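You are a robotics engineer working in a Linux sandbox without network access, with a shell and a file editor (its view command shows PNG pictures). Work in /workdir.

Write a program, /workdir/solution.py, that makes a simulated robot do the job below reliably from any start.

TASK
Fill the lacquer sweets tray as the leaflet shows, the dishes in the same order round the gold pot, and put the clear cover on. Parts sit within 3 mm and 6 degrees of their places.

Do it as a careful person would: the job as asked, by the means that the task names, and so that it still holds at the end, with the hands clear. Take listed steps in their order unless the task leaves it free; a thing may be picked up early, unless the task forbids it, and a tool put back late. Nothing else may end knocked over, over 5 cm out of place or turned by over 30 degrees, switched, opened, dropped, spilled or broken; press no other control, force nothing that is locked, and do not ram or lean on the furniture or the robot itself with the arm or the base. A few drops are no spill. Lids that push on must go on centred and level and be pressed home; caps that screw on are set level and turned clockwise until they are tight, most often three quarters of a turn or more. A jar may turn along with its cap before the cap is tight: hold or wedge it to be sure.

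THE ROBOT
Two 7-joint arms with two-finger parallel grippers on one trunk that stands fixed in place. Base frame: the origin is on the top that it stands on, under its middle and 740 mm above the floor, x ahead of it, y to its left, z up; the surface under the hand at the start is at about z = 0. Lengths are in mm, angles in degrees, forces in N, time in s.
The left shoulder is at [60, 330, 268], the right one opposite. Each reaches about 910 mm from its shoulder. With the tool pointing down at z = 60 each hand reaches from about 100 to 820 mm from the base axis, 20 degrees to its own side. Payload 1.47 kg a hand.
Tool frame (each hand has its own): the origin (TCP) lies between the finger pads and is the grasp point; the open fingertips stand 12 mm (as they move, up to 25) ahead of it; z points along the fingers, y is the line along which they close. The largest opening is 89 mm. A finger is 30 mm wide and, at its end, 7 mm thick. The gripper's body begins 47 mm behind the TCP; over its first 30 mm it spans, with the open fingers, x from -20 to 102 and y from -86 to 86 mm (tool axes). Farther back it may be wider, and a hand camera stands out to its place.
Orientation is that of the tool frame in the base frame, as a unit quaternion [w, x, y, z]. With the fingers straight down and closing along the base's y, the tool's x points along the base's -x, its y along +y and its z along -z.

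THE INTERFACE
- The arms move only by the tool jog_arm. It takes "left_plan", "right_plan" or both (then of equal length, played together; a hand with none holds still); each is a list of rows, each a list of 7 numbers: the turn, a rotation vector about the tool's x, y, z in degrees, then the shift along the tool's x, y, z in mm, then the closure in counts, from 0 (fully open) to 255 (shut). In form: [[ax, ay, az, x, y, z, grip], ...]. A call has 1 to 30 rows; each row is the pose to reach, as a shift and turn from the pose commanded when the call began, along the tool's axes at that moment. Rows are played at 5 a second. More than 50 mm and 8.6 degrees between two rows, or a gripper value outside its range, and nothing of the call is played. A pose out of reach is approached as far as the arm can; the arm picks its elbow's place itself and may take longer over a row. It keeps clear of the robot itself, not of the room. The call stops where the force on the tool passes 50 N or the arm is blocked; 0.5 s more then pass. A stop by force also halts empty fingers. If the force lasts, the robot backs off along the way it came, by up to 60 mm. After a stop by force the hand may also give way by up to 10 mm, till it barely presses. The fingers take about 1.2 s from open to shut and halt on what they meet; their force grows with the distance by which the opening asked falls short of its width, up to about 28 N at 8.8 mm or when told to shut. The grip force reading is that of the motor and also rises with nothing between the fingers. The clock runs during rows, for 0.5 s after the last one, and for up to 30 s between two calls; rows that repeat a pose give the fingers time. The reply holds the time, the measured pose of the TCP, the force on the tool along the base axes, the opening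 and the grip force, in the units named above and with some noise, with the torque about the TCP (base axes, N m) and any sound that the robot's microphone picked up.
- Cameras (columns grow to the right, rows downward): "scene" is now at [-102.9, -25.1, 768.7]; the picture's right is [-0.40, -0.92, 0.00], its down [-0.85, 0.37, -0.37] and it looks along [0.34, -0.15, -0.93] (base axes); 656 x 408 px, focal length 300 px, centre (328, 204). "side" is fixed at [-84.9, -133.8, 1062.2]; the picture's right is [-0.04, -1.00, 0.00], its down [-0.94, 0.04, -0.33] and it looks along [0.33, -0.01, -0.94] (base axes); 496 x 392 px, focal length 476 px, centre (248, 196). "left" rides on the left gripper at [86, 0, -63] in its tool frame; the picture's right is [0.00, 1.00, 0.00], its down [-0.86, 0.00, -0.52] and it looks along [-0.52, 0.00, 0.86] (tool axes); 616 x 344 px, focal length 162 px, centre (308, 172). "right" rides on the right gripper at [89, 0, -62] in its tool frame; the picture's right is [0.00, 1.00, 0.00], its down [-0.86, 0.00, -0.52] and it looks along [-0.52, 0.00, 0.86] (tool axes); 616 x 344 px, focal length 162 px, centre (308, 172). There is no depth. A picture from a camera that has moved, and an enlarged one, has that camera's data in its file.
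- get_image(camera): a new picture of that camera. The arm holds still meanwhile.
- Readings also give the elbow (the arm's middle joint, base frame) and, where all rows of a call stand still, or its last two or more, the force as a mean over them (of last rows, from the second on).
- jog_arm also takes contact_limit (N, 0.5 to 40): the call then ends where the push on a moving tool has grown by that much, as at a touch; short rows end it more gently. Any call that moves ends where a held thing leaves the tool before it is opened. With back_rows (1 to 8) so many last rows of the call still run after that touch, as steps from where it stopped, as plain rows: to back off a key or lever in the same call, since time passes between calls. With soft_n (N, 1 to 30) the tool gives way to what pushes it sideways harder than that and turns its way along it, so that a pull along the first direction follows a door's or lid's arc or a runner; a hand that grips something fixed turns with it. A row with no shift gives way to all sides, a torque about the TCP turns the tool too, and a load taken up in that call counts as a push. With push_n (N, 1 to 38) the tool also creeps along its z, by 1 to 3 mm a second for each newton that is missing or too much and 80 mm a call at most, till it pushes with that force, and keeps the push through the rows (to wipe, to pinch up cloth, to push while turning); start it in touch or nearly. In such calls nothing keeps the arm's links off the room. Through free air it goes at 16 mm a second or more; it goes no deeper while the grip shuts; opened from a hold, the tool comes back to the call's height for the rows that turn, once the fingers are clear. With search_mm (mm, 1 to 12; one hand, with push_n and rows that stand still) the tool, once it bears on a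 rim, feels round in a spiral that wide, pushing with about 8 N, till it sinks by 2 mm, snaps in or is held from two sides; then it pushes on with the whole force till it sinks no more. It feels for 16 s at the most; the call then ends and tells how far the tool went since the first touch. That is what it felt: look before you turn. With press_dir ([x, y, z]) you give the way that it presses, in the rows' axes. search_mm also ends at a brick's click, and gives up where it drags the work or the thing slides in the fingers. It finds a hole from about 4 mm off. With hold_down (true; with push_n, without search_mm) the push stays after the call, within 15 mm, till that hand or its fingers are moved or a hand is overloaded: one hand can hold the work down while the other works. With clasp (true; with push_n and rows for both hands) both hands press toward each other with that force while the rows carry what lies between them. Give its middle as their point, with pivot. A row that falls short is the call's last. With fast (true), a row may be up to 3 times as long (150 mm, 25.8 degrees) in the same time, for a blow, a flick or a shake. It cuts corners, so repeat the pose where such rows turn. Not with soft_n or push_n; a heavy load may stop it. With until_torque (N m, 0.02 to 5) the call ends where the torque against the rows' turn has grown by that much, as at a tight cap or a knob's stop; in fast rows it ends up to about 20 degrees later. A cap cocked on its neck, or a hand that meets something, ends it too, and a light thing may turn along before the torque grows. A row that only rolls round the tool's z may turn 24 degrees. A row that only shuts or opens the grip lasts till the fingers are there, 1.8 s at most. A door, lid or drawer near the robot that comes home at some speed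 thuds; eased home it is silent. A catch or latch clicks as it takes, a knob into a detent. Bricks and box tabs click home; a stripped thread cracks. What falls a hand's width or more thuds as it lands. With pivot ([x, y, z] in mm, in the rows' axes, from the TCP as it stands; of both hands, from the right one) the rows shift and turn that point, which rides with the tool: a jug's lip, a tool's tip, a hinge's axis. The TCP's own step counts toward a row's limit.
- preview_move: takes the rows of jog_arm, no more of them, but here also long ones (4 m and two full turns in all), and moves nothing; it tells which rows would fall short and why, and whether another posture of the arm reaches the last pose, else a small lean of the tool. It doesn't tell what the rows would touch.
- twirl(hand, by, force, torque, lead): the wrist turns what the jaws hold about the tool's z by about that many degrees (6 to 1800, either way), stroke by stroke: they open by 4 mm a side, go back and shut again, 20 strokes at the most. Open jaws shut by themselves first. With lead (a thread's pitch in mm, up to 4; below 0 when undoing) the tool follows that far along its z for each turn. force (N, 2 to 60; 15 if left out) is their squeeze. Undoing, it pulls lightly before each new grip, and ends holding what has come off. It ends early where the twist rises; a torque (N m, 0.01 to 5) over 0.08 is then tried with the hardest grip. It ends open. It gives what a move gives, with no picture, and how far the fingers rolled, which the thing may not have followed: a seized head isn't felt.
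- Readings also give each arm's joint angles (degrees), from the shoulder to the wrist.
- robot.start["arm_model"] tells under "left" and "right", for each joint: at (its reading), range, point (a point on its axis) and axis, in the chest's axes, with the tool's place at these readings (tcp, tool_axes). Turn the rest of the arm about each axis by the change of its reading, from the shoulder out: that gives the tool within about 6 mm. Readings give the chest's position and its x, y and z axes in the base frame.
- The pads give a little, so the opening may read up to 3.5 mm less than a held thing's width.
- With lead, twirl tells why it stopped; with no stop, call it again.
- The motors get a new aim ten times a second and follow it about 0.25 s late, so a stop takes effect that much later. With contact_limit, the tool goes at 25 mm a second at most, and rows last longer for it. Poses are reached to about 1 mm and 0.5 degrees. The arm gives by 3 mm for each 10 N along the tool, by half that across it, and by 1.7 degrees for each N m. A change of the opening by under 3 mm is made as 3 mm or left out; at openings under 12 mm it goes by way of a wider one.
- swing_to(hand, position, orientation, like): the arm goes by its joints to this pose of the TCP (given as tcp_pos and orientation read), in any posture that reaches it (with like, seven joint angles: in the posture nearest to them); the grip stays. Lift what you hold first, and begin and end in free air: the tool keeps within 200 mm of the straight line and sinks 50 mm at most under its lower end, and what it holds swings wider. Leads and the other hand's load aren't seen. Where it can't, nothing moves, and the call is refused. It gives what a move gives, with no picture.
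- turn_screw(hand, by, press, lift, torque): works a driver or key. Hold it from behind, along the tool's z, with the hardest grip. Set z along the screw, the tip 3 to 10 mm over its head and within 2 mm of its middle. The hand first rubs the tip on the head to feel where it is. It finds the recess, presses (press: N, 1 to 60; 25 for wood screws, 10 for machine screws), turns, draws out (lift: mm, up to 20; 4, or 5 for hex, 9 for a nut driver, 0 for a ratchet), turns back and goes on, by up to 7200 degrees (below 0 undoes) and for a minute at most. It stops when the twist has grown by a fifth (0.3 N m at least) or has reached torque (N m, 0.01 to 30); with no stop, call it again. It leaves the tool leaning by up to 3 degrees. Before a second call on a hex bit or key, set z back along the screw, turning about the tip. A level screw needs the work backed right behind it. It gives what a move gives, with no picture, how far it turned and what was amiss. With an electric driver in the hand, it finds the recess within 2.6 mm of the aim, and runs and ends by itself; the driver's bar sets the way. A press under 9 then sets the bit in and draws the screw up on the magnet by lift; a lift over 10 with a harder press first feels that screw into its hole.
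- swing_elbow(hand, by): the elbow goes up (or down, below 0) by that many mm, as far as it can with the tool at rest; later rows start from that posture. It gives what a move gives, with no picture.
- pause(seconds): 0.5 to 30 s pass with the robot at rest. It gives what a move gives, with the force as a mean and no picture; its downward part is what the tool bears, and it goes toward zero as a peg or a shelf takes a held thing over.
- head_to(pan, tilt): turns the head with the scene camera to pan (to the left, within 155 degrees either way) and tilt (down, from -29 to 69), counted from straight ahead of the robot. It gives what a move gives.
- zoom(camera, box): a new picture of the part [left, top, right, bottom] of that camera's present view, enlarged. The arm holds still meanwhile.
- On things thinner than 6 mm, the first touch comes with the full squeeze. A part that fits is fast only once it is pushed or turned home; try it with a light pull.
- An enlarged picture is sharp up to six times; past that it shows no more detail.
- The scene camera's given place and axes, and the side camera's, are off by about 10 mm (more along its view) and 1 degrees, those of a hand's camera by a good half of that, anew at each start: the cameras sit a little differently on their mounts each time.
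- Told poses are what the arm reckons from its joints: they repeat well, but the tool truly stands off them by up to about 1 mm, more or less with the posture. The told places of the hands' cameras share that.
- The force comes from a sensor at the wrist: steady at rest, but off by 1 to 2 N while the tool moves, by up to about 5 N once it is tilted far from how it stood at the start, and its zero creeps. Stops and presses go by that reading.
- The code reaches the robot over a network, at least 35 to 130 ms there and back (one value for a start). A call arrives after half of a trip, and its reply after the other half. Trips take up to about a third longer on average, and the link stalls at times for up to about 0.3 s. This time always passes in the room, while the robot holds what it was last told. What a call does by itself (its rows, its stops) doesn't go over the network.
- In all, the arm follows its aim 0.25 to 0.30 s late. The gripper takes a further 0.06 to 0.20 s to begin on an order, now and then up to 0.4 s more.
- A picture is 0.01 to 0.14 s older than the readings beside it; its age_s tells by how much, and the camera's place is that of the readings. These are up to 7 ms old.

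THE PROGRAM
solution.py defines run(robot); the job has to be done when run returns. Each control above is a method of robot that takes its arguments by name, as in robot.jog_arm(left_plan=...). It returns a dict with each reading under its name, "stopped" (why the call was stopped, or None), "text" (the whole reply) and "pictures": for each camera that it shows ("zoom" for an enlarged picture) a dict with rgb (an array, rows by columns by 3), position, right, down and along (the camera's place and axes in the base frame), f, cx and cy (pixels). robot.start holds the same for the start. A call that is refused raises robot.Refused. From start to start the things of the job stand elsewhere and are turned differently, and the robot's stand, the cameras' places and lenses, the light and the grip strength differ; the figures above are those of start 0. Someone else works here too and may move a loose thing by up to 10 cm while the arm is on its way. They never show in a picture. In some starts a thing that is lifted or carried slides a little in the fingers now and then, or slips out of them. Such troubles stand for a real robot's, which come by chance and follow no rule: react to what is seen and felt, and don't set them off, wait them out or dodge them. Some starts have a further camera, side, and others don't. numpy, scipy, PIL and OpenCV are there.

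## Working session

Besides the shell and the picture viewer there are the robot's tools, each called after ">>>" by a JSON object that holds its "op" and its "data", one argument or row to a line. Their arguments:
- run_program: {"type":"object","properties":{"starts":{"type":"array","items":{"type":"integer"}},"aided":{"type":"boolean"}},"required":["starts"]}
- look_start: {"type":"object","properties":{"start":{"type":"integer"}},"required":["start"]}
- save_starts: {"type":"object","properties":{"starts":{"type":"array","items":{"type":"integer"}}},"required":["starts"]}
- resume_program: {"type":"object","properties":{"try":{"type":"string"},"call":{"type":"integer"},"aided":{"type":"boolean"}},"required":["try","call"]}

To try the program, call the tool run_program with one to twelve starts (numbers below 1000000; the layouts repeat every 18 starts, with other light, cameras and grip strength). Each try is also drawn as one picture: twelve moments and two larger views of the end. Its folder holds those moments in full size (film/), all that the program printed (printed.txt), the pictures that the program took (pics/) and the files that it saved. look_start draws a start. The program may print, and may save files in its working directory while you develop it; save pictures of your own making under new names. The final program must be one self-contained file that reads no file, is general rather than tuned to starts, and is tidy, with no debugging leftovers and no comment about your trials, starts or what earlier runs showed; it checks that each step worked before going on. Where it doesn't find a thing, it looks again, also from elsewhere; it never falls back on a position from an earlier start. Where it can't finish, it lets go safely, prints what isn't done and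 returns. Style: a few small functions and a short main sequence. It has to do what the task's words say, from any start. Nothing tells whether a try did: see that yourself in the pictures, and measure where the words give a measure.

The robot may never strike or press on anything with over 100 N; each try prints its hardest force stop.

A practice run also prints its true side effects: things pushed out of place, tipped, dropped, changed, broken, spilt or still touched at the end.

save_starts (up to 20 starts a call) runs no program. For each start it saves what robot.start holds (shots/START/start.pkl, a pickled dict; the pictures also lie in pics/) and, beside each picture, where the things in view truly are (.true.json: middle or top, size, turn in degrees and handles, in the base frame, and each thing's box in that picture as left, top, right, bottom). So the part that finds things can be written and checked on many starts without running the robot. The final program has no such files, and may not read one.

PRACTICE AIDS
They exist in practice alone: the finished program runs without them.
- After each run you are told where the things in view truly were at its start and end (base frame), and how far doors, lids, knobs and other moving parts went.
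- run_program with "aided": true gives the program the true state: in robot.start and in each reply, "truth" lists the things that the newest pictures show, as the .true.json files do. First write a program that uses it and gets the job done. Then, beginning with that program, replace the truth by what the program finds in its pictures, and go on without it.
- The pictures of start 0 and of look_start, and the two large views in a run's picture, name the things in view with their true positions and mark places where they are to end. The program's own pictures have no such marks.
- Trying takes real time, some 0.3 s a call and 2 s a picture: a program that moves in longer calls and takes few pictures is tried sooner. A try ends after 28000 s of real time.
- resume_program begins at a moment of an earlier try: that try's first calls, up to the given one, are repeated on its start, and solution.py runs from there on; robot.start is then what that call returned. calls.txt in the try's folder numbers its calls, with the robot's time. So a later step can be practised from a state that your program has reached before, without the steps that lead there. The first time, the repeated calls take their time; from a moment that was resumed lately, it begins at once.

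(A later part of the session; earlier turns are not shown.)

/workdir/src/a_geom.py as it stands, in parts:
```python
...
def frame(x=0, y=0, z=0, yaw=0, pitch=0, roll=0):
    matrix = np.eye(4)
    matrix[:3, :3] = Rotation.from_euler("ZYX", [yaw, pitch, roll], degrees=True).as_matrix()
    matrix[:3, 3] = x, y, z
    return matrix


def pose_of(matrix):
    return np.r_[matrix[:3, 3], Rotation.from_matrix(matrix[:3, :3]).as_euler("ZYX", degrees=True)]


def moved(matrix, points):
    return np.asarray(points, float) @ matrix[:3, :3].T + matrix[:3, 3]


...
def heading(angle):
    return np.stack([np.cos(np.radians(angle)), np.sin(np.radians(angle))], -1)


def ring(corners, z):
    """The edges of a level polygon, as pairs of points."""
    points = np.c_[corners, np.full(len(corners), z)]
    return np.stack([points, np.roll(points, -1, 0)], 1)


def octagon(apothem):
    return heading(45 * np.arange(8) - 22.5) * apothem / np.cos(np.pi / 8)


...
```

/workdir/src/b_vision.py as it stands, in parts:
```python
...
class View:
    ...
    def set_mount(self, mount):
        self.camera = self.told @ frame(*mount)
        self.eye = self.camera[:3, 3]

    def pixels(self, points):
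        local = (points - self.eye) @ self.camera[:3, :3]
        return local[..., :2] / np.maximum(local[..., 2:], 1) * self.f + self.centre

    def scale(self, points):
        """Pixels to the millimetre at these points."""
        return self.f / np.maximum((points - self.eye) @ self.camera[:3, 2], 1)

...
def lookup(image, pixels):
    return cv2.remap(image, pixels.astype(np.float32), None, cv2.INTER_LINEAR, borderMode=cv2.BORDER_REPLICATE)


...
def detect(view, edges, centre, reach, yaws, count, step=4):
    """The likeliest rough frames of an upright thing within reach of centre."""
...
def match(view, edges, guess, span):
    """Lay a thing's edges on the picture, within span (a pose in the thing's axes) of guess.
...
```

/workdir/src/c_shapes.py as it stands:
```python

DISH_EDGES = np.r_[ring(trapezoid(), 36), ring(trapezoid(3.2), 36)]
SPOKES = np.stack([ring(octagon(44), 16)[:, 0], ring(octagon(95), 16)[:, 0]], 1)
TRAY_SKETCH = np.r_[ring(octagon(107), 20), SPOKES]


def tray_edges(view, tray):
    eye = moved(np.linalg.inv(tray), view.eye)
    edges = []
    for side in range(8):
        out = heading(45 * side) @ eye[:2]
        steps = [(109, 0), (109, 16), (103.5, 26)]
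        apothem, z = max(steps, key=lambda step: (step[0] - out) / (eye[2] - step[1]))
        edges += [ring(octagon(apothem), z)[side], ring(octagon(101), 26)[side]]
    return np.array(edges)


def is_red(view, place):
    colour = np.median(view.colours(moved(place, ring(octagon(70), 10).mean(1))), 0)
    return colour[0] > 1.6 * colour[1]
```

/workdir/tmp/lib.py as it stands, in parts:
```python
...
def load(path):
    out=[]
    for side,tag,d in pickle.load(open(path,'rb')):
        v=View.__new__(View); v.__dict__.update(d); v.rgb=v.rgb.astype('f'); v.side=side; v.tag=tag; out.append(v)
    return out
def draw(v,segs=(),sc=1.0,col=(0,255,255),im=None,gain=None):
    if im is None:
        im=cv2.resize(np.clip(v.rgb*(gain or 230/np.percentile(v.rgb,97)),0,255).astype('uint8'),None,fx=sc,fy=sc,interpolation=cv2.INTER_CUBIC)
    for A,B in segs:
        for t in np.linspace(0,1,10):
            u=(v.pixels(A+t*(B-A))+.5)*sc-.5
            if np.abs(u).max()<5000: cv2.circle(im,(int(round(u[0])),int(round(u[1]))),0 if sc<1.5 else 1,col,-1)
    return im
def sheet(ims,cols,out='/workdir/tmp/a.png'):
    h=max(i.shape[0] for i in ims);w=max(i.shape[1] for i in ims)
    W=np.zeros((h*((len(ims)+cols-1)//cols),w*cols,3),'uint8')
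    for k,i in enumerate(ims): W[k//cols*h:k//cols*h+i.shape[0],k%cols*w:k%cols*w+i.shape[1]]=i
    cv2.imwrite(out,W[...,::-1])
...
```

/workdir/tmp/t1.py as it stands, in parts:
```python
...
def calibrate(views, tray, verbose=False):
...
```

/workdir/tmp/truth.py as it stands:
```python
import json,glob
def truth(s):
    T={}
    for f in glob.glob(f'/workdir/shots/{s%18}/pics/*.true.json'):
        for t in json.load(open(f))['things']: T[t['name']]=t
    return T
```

```bash
cd /workdir/tmp && cat > t2.py <<'E'
from lib import *
from t1 import calibrate
ims=[]
for s in (17,6):
    L=load(f'../runs/009_start{s}/log.pkl')
    c=detect(L[0],TRAY_SKETCH,[320,-120,0],280,np.arange(0,45,5),4,step=6)
    V=[v for v in L if v.side=='right' and v.tag=='cal']
    m,tray=calibrate(V,c[0])
    for v in V[1::2]:
        v.set_mount(m); ims.append(draw(v,moved(tray,tray_edges(v,tray)),sc=2.5)[:, 250:1250])
sheet(ims,2)
E
python3 t2.py
```

```text
mount [ 7.5  -2.85 -0.27  0.42 -0.66 -0.07] tray [276.7   69.86   5.04] med 0.3 296
mount [ 7.67 -3.13 -0.33  0.38 -0.69 -0.15] tray [276.76  69.8    5.09] med 0.27 307
mount [ 1.02  3.91 -4.14  0.    0.37 -0.42] tray [ 259.64 -257.57   40.13] med 0.31 287
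mount [ 0.46  3.52 -4.58 -0.22  0.53 -0.56] tray [ 259.82 -257.59   40.36] med 0.32 296
```

View /workdir/tmp/a.png

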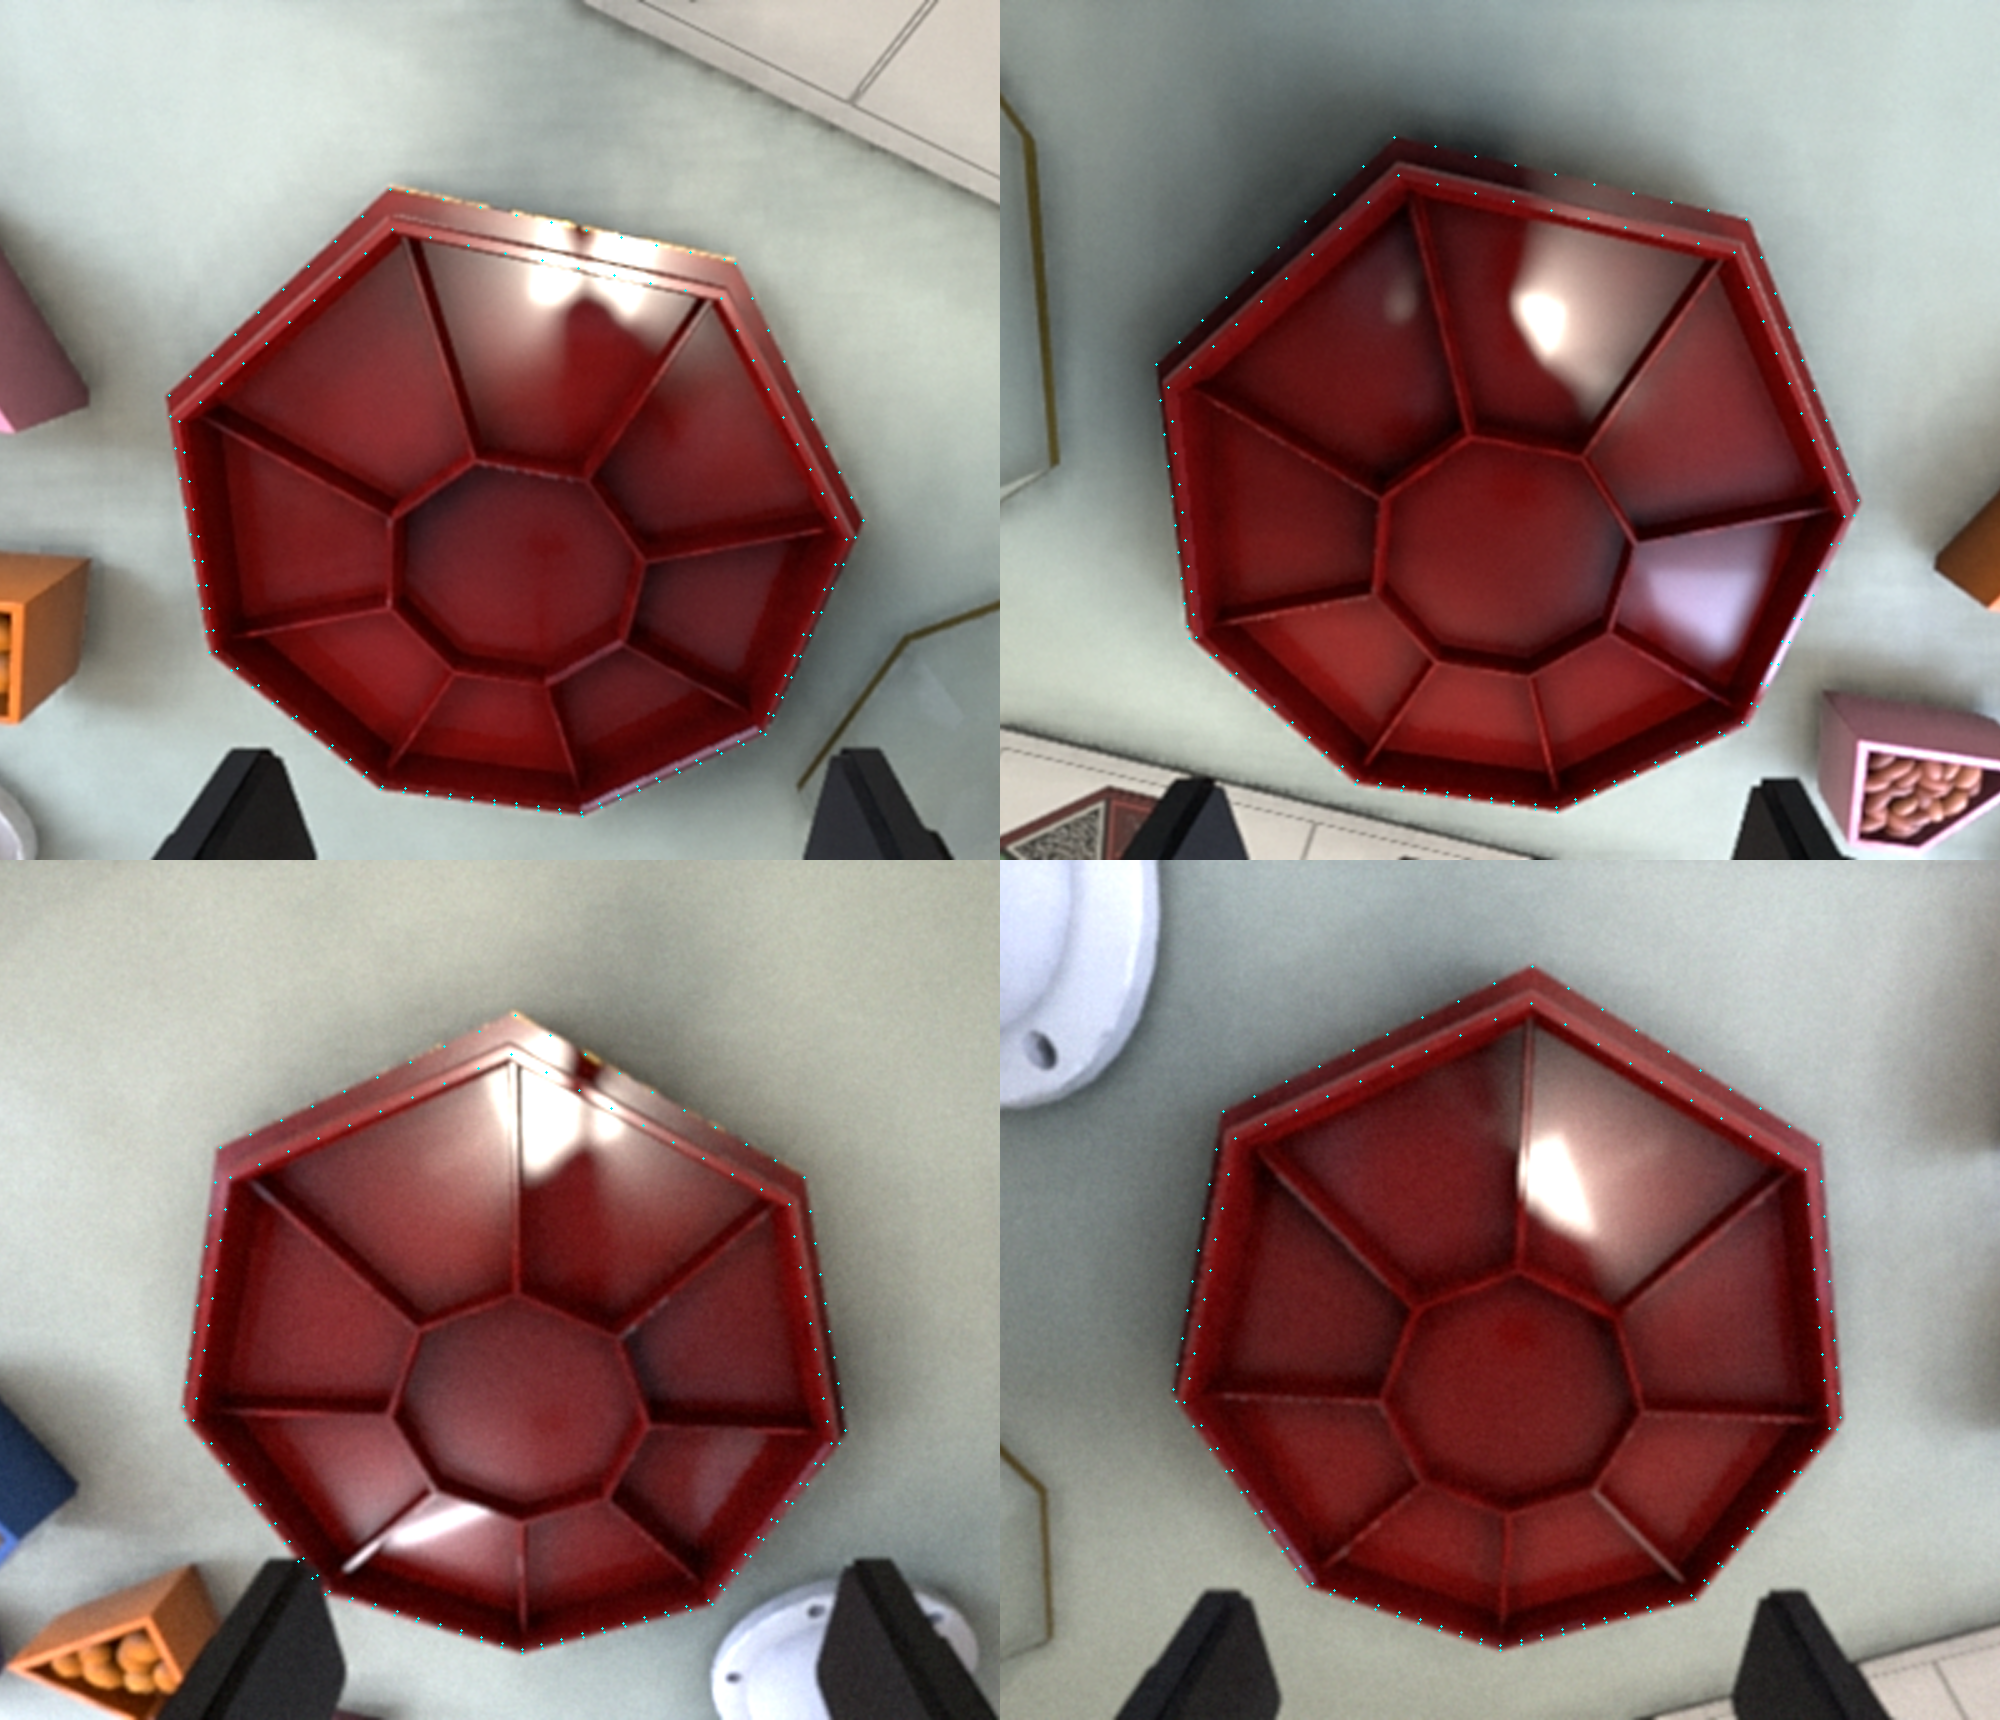

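```bash
cd /workdir/tmp && cat > t3.py <<'E'
from lib import *
from t1 import calibrate
import pickle
sets=[];ALL={}
for s in (17,6):
    L=load(f'../runs/009_start{s}/log.pkl')
    c=detect(L[0],TRAY_SKETCH,[320,-120,0],280,np.arange(0,45,5),4,step=6)
    for side in ('right','left'):
        V=[v for v in L if v.side==side and v.tag=='cal']
        m,tray=calibrate(V,c[0])
        for v in L:
            if v.side==side: v.set_mount(m)
        sets.append((V,m,tray,[match(v,tray_edges(v,tray),tray,(1,1,1,.5,0,0))[2] for v in V]))
    ALL[s]=(L,tray)
def res(x):
    d=x[:5]; out=[]
    for k,(V,m,tray,S) in enumerate(sets):
        y=x[5+9*k:14+9*k]; t=tray@frame(y[6],y[7],0,y[8]); out.append(y[:6]/[8,8,8,1,1,1]*.3)
        for v,(p,px,n) in zip(V,S):
            v.set_mount(y[:6]); a=(p[:,:2]@heading(45*np.arange(8)).T).max(1); q=p.copy()
            for sel,aa,zz in ((abs(a-109)<.1)&(p[:,2]>1),d[0],d[1]),((abs(a-103.5)<.1),d[2],26),((abs(a-101)<.1),d[3],26):
                q[sel,:2]*=(aa/a[sel])[:,None]; q[sel,2]=zz
            out.append(((v.pixels(moved(t,q))-px)*n).sum(1)*v.scale(moved(t,q))**0)
    out.append([(d[0]-109)*10,d[4]])
    return np.concatenate(out)
x0=np.r_[109,16,103.5,101,0,np.concatenate([np.r_[m,0,0,0] for V,m,t,S in sets])]
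r=least_squares(res,x0,loss='cauchy',f_scale=.25); print(r.x[:5],np.median(abs(r.fun))); print(r.x[5:].reshape(-1,9))
L,tray=ALL[17]
ims=[]
for v in L:
    if v.tag in('cover_near','far','near','cover'):
        c=v.pixels(tray[:3,3]); 
v=[v for v in L if v.tag=='cover_near'][0]
im=draw(v,moved(tray,np.r_[ring(octagon(109),0),ring(octagon(109),16),ring(octagon(103.5),26)]),sc=6)[300:1700,:1300]
im2=draw(v,sc=6)[300:1700,:1300]
sheet([im[:,400:],im2[:,400:]],2)
E
python3 t3.py
```

```text
mount [ 7.5  -2.85 -0.27  0.42 -0.66 -0.07] tray [276.7   69.86   5.04] med 0.3 296
mount [ 7.67 -3.13 -0.33  0.38 -0.69 -0.15] tray [276.76  69.8    5.09] med 0.27 307
mount [-2.24 -0.98 -0.12 -1.06  1.19 -0.23] tray [276.38  70.19   7.  ] med 0.41 286
mount [-1.    0.34 -0.4  -0.2   0.69 -0.1 ] tray [276.47  70.32   6.1 ] med 0.32 276
mount [ 1.02  3.91 -4.14  0.    0.37 -0.42] tray [ 259.64 -257.57   40.13] med 0.31 287
mount [ 0.46  3.52 -4.58 -0.22  0.53 -0.56] tray [ 259.82 -257.59   40.36] med 0.32 296
mount [-4.32 -1.72 -7.93 -0.34 -0.18  0.43] tray [ 259.32 -258.09   40.33] med 0.36 282
mount [-4.55 -1.69 -7.77 -0.2  -0.16  0.48] tray [ 259.23 -257.93   40.16] med 0.32 317
[109.    15.95 102.39 100.41   0.  ] 0.12621170205463883
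[[ 5.85 -3.14  0.38  0.06 -0.24 -0.06  0.13  0.12  0.49]
 [-0.98 -1.41  0.24 -0.25  0.7  -0.39 -0.09  0.08  0.11]
 [ 1.07  3.17 -3.61 -0.16  0.38 -0.53  0.15  0.01 -0.07]
 [-4.52 -1.03 -6.66 -0.24 -0.16  0.71 -0.03  0.01  0.03]]
```

View /workdir/tmp/a.png

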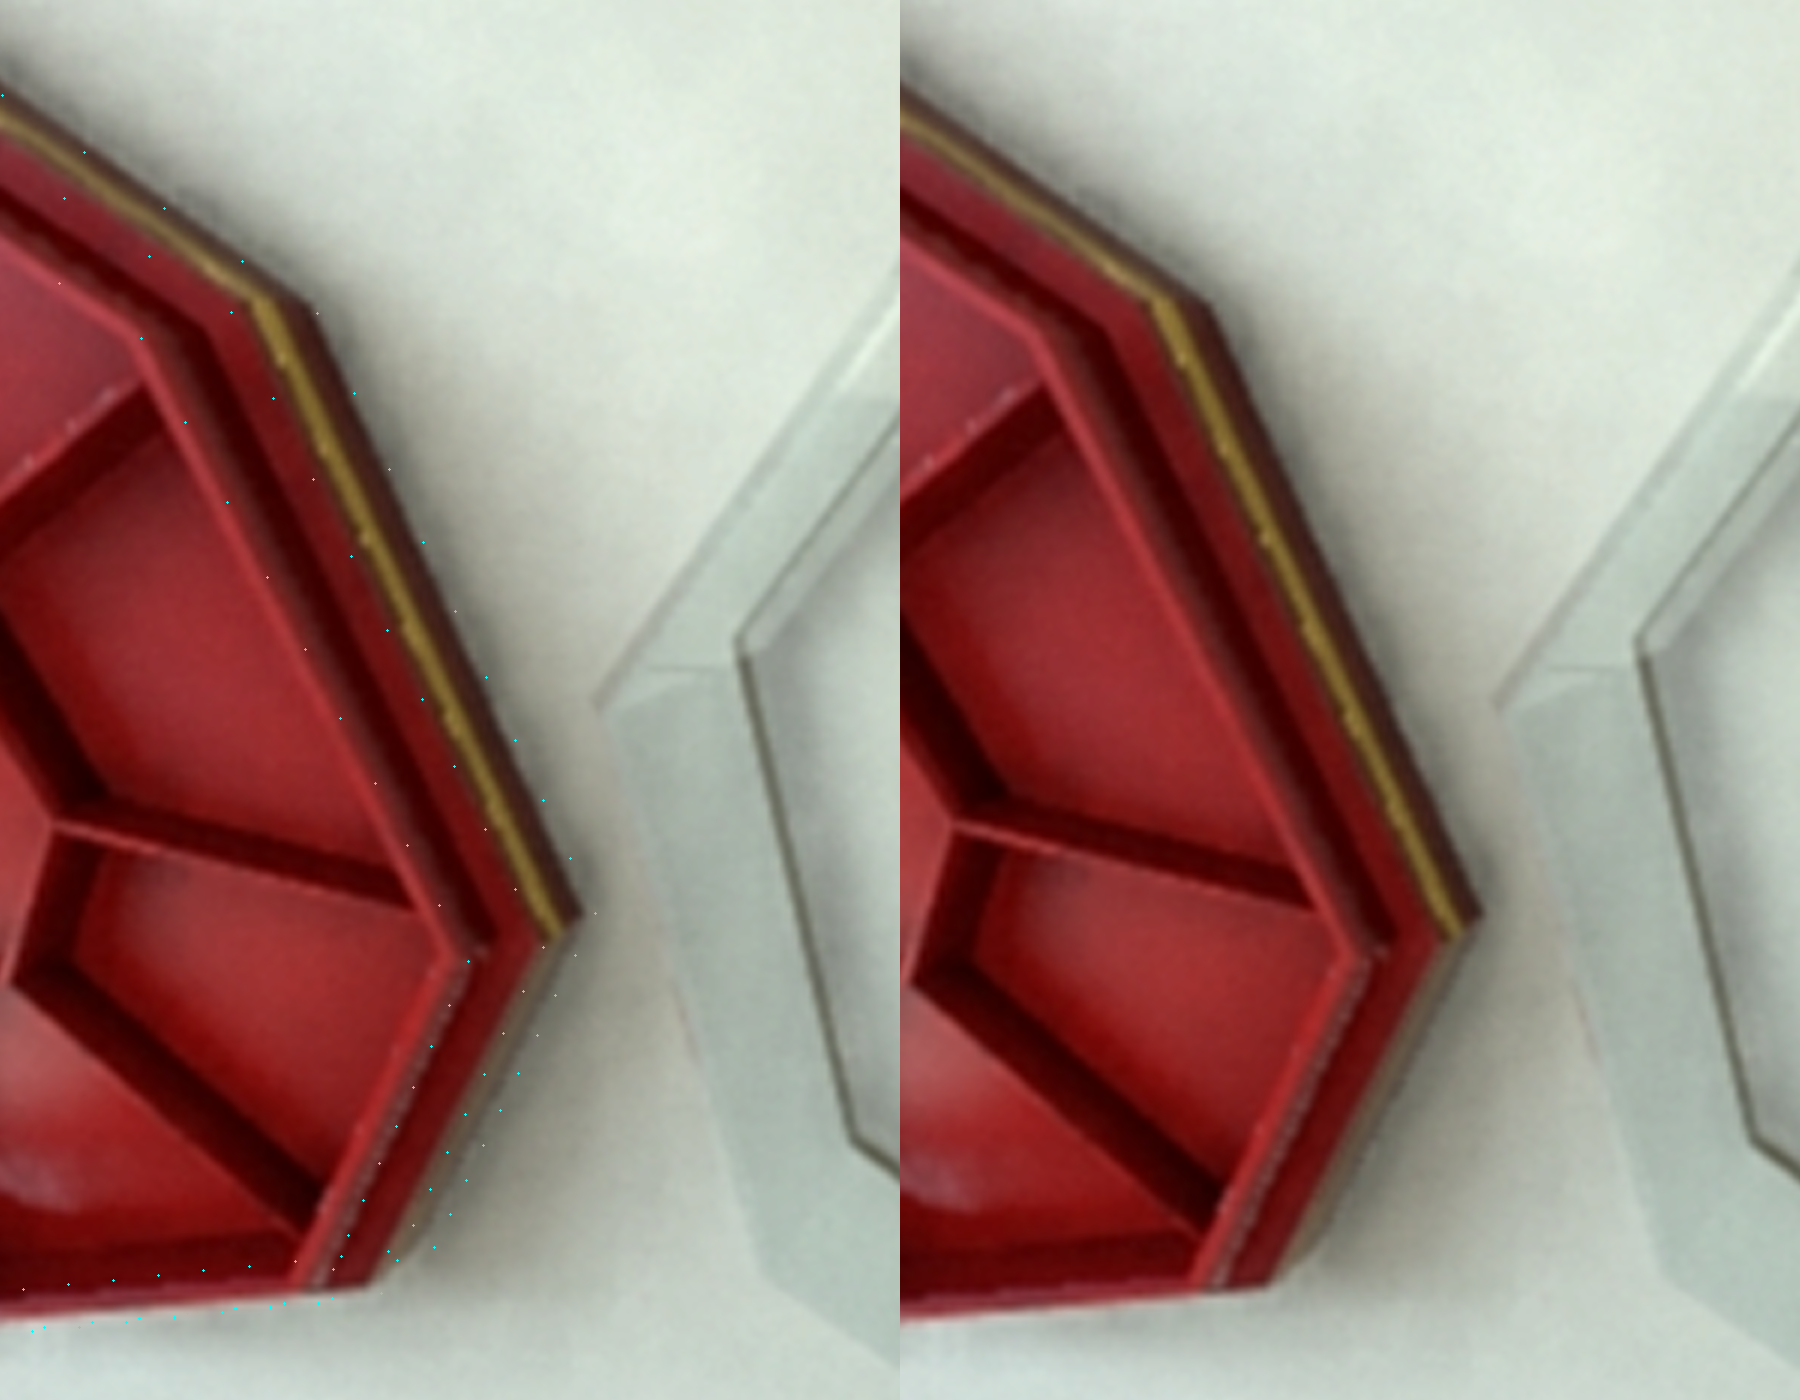

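```bash
cd /workdir && sed -i 's/steps = \[(109, 0), (109, 16), (103.5, 26)\]/steps = [(109, 0), (109, 16), (102.4, 26)]/; s/ring(octagon(101), 26)/ring(octagon(100.4), 26)/' src/c_shapes.py && cd tmp && cat > t4.py <<'E'
from lib import *
from t1 import calibrate
def calibrated(s,path=None):
    L=load(path or f'../runs/009_start{s}/log.pkl')
    c=detect(L[0],TRAY_SKETCH,[320,-120,0],280,np.arange(0,45,5),4,step=6)
    for side in ('right','left'):
        V=[v for v in L if v.side==side and v.tag=='cal']
        m,tray=calibrate(V,c[0])
        for v in L:
            if v.side==side: v.set_mount(m); v.tray=tray
    return L
def heat(pairs,A,Z):
    H=np.zeros((len(Z),len(A)))
    for v,fr in pairs:
        im=cv2.GaussianBlur(np.log(v.rgb+20),(0,0),.7); gx,gy=(cv2.Sobel(im,cv2.CV_32F,*o,scale=1/8) for o in((1,0),(0,1)))
        aa,zz=np.meshgrid(A,Z)
        for k in range(8):
            n=heading(45*k); t=heading(45*k+90)
            P=lambda u: v.pixels(moved(fr,np.dstack([aa*n[0]+u*aa*t[0],aa*n[1]+u*aa*t[1],zz])))
            d=P(.3)-P(-.3); d/=np.linalg.norm(d,axis=-1,keepdims=True)
            g=np.mean([lookup(gx,P(u))*-d[...,1:]+lookup(gy,P(u))*d[...,:1] for u in np.linspace(-.3,.3,13)],0)
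            g=np.linalg.norm(g,axis=-1); H+=g/(g+.03)
    return H
def show(H,A,Z,sc):
    im=cv2.applyColorMap((255*(H-H.min())/(H.max()-H.min())).astype('uint8'),cv2.COLORMAP_JET)[::-1,:,::-1]
    im=cv2.resize(im,None,fx=sc,fy=sc,interpolation=cv2.INTER_NEAREST)
    pk=np.argwhere((H==maximum_filter(H,7))); pk=sorted(pk,key=lambda p:-H[tuple(p)])[:10]
    print([(round(A[j],1),round(Z[i],1),round(H[i,j],1)) for i,j in pk]); return im
if __name__=='__main__':
  np.set_printoptions(legacy='1.25')
  ims=[];pp=[];cp=[];tp=[];pics=[]
  for s in (17,6):
    L=calibrated(s); T=truth(s)
    tp+=[(v,v.tray) for v in L if v.tag=='cal']
    for v in L:
        if v.tag=='pot':
            g=frame(*T['gold candy pot']['centre'][:2],0,T['gold candy pot']['yaw']); E=ring(octagon(30),32); E=np.r_[E,ring(octagon(40),26)]
            f,sh,_=match(v,E,g,(2,2,0,2,0,0)); print(pose_of(g),pose_of(f),sh); pp.append((v,f)); pics.append(draw(v,moved(f,E),sc=2.5)[:,400:1150])
        if v.tag=='cover_near':
            g=frame(*T['clear cover']['centre'][:2],0,T['clear cover']['yaw']); E=np.r_[ring(octagon(108.3),1),ring(octagon(108.3),5.5)]
            f,sh,_=match(v,E,g,(2,2,0,2,0,0)); print(pose_of(g),pose_of(f),sh); cp.append((v,f))
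  A,Z=np.arange(0,50,.25),np.arange(0,60,.25); ims.append(show(heat(pp,A,Z),A,Z,3))
  A,Z=np.arange(90,120,.25),np.arange(-5,55,.25); ims.append(show(heat(cp,A,Z),A,Z,3))
  A,Z=np.arange(90,120,.25),np.arange(-5,35,.25); ims.append(show(heat(tp,A,Z),A,Z,4))
  A,Z=np.arange(35,50,.25),np.arange(-5,35,.25); ims.append(show(heat(tp,A,Z),A,Z,4))
  A,Z=np.arange(5,20,.25),np.arange(45,80,.25); ims.append(show(heat(cp,A,Z),A,Z,4))
  sheet(ims[:3]+pics+ims[3:4],3)
E
python3 t4.py
```

```text
mount [ 5.89 -3.32  0.29  0.08 -0.26 -0.12] tray [276.85  69.95   5.57] med 0.1 312
mount [ 5.89 -3.3   0.29  0.08 -0.26 -0.11] tray [276.86  69.95   5.57] med 0.1 316
mount [ 0.47 -2.73 -0.34 -0.31  0.44 -0.71] tray [276.4   70.52   6.09] med 0.17 310
mount [ 0.53 -2.8  -0.29 -0.27  0.41 -0.72] tray [276.41  70.49   6.04] med 0.18 305
[ 240. -189.    0.  178.    0.    0.] [ 239.84 -189.56    0.    178.15    0.      0.  ] 0.84375
[ 240. -189.    0.  178.    0.    0.] [ 240.52 -189.7     0.    178.26    0.      0.  ] 0.9270833333333334
[473. 555.   0.  -9.   0.   0.] [471.34 554.07   0.    -9.72  -0.    -0.  ] 0.96875
mount [ 1.08  3.08 -3.4  -0.08  0.35 -0.52] tray [ 259.92 -257.46   40.25] med 0.17 325
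mount [ 1.04  2.98 -3.68 -0.14  0.38 -0.59] tray [ 259.94 -257.44   40.32] med 0.15 320
mount [-3.99 -1.64 -6.79 -0.08 -0.29  0.53] tray [ 259.32 -257.97   39.97] med 0.1 296
mount [-4.28 -1.16 -6.69 -0.25 -0.21  0.68] tray [ 259.18 -257.94   40.17] med 0.1 319
[ 173. -557.    0.  135.    0.    0.] [ 172.24 -556.72    0.    134.93    0.     -0.  ] 0.71875
[ 173. -557.    0.  135.    0.    0.] [ 173.08 -557.99    0.    134.84   -0.     -0.  ] 0.7708333333333334
[438. 176.   0. -87.   0.   0.] [437.2  176.02   0.   -86.97  -0.     0.  ] 1.0
[(10.0, 52.5, 14.4), (30.5, 31.8, 14.2), (40.5, 26.2, 14.1), (9.0, 54.5, 14.1), (0.2, 38.2, 12.5), (10.2, 40.2, 12.5), (1.2, 35.2, 12.1), (7.5, 46.5, 12.1), (0.2, 33.0, 12.0), (9.5, 36.2, 12.0)]
[(110.0, 3.5, 22.7), (111.2, -4.8, 22.0), (108.5, -0.2, 21.8), (106.2, 10.0, 21.6), (103.0, 12.8, 21.6), (105.2, 4.8, 21.3), (99.8, 17.8, 21.2), (113.0, -0.8, 19.6), (113.2, -5.0, 19.3), (100.2, 10.5, 18.3)]
[(100.2, 27.0, 117.7), (109.0, 15.8, 115.6), (103.5, 25.2, 108.8), (99.8, 6.0, 100.6), (97.5, -5.0, 89.2), (112.0, -4.8, 88.8), (98.5, 18.0, 78.6), (108.8, -5.0, 76.9), (95.5, 20.5, 69.8), (107.0, 30.0, 61.9)]
[(42.5, 13.8, 108.4), (41.0, 18.0, 104.9), (44.0, 10.5, 102.4), (39.8, 7.2, 98.9), (40.0, 6.0, 98.8), (43.0, -5.0, 98.0), (42.0, -2.8, 97.6), (41.0, 0.0, 97.6), (44.5, 4.0, 92.5), (36.0, 14.2, 82.7)]
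[(12.0, 70.2, 27.2), (11.0, 73.0, 26.1), (14.2, 62.5, 22.7), (13.0, 51.2, 21.8), (13.8, 55.5, 21.8), (8.0, 79.8, 18.3), (7.5, 60.0, 16.5), (5.5, 54.0, 16.1), (5.0, 52.0, 16.0), (5.0, 45.0, 15.5)]/workdir/tmp/t4.py:20: RuntimeWarning: invalid value encountered in divide
  d=P(.3)-P(-.3); d/=np.linalg.norm(d,axis=-1,keepdims=True)
/workdir/tmp/t4.py:25: RuntimeWarning: invalid value encountered in cast
  im=cv2.applyColorMap((255*(H-H.min())/(H.max()-H.min())).astype('uint8'),cv2.COLORMAP_JET)[::-1,:,::-1]
```

View /workdir/tmp/a.png

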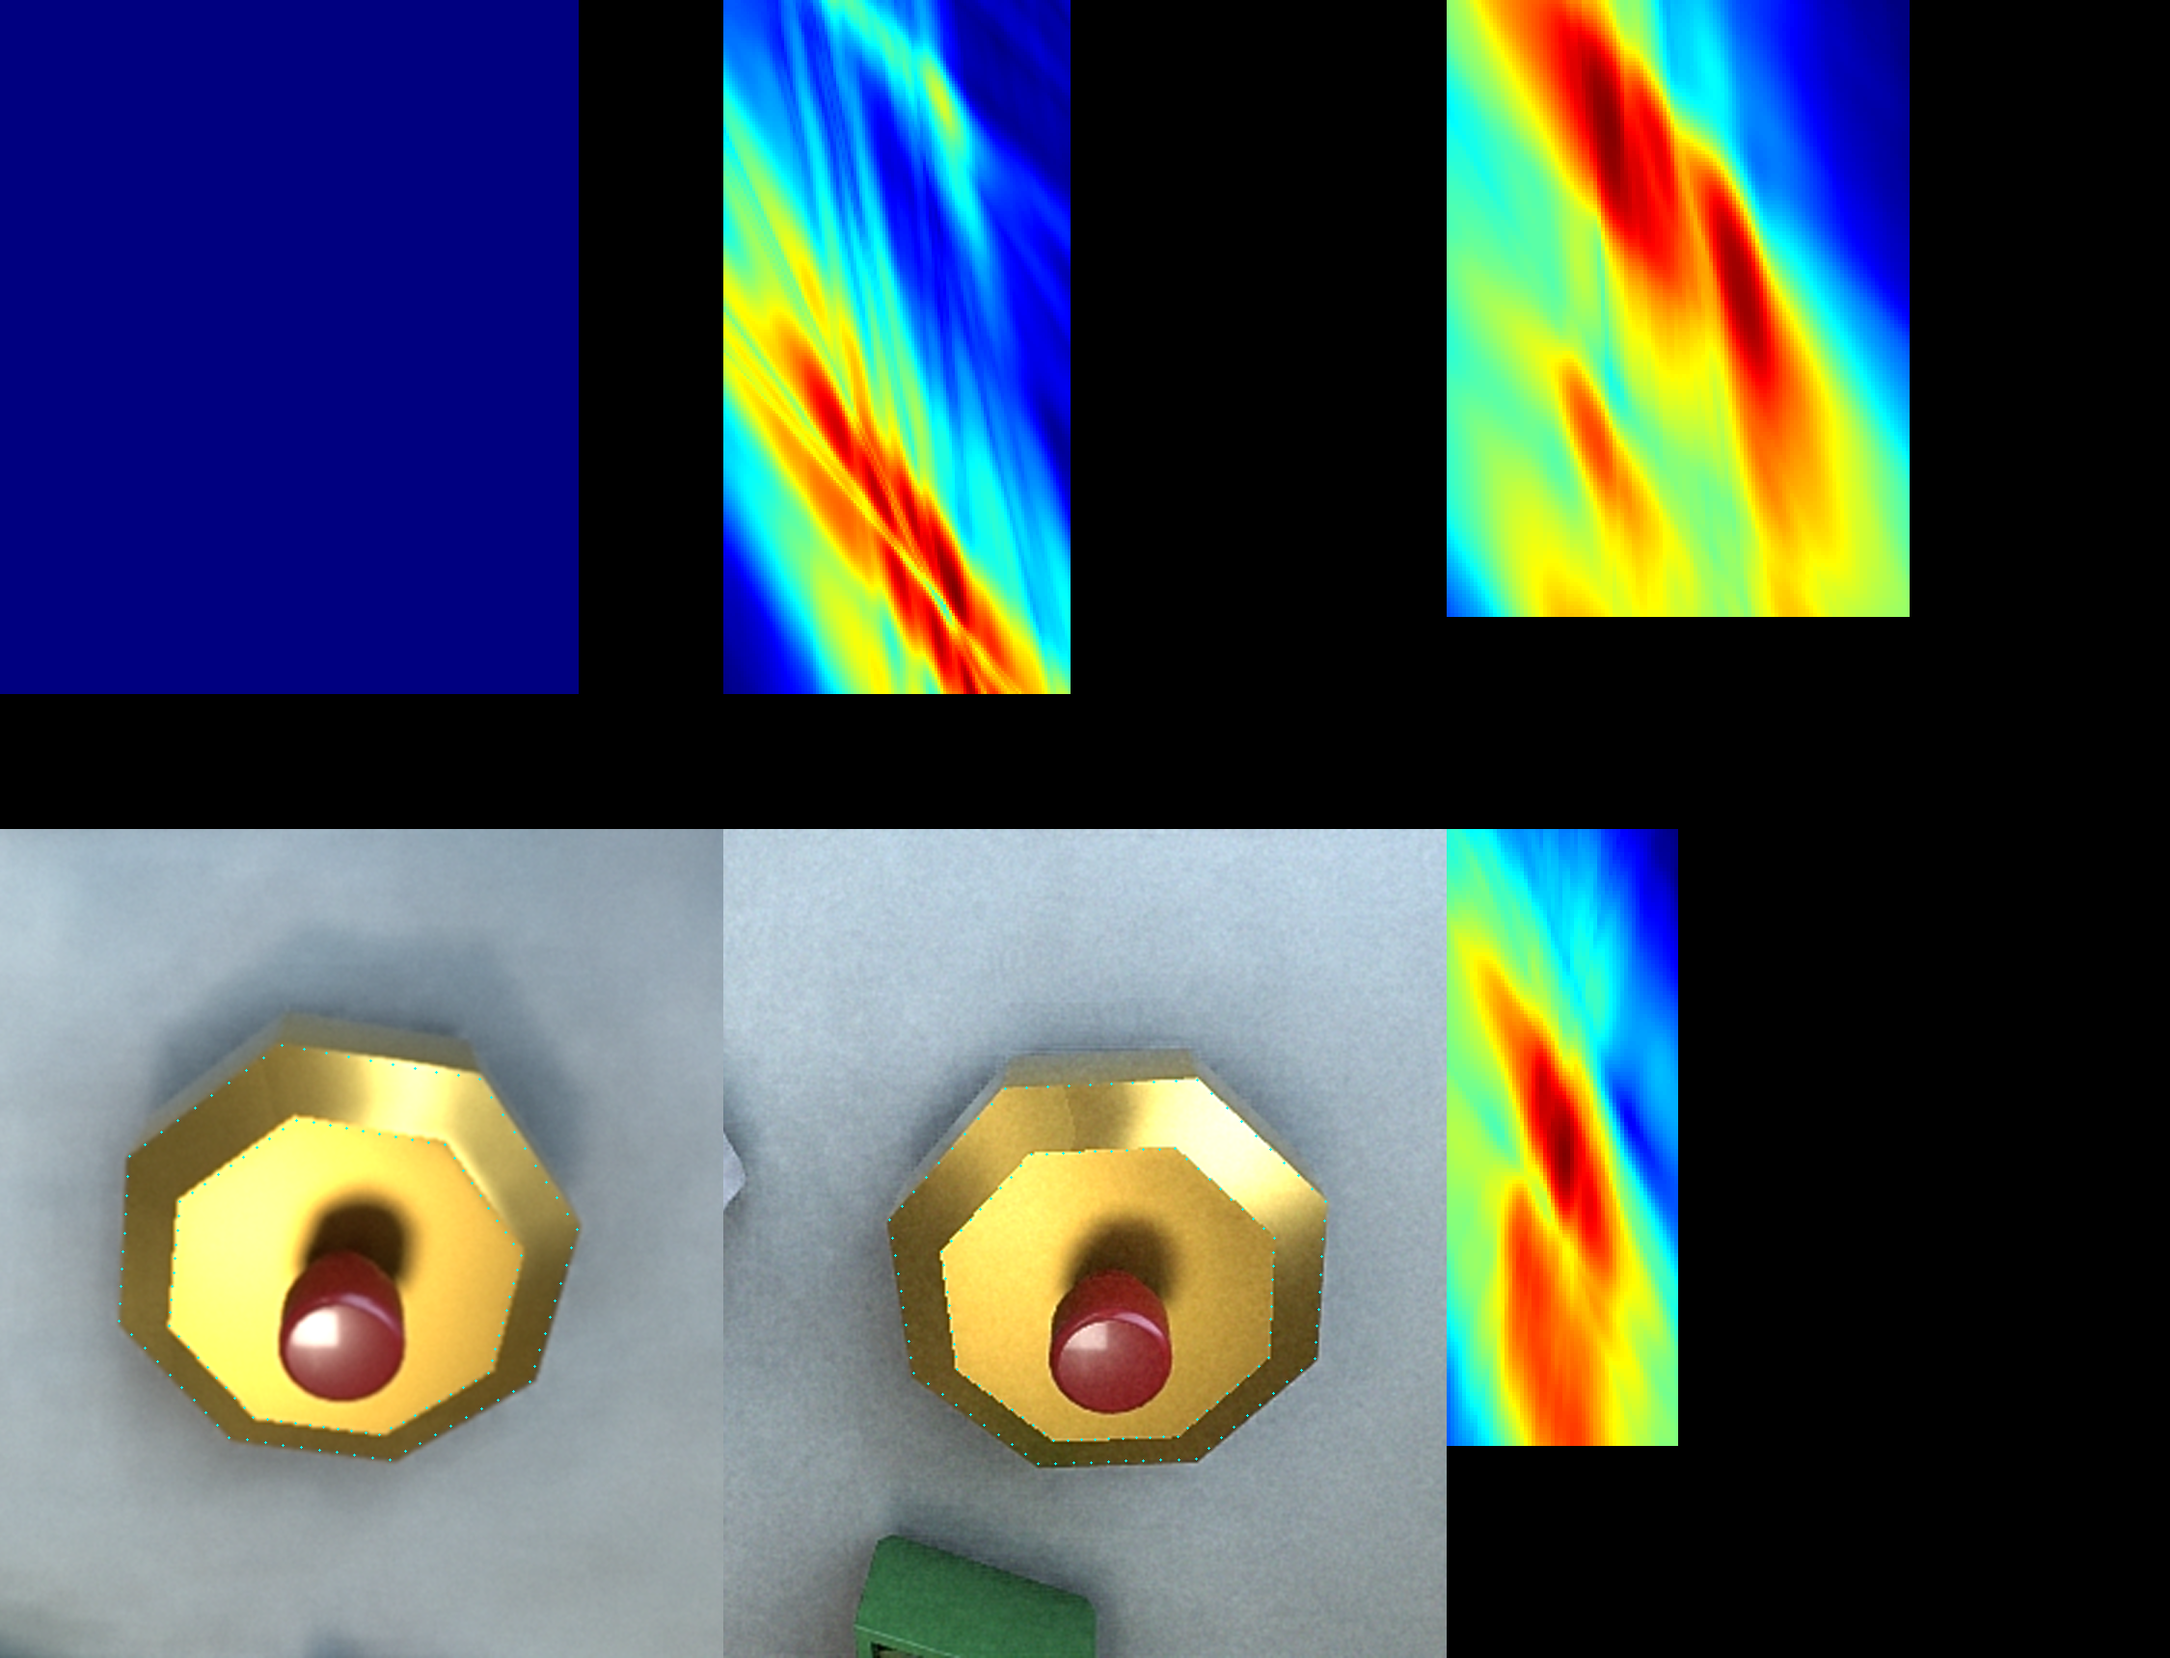

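```bash
cd /workdir/tmp && cat > t5.py <<'E'
from t4 import *
import io,contextlib
ims=[]
for s in (17,6):
    with contextlib.redirect_stdout(io.StringIO()): L=calibrated(s)
    T=truth(s)['leaflet']; F=frame(*T['centre'][:2],0,T['yaw']+90)@frame(-96,0,0)
    u,w=np.meshgrid(np.arange(240,-240,-.5),np.arange(320,-30,-.5))
    P=moved(F,np.dstack([w*np.sin(np.radians(27)),u,w*np.cos(np.radians(27))]))
    for v in L:
        if v.tag in('leaflet',):
            im=lookup(v.rgb,v.pixels(P)); im=np.clip(im*230/np.percentile(im,97),0,255).astype('uint8'); im[::100,::4]=(0,0,255); im[::4,80::100]=(0,0,255); ims.append(im)
            ims.append(draw(v,sc=1.5))
sheet(ims,2)
E
python3 t5.py
```

```text
(no output)
```

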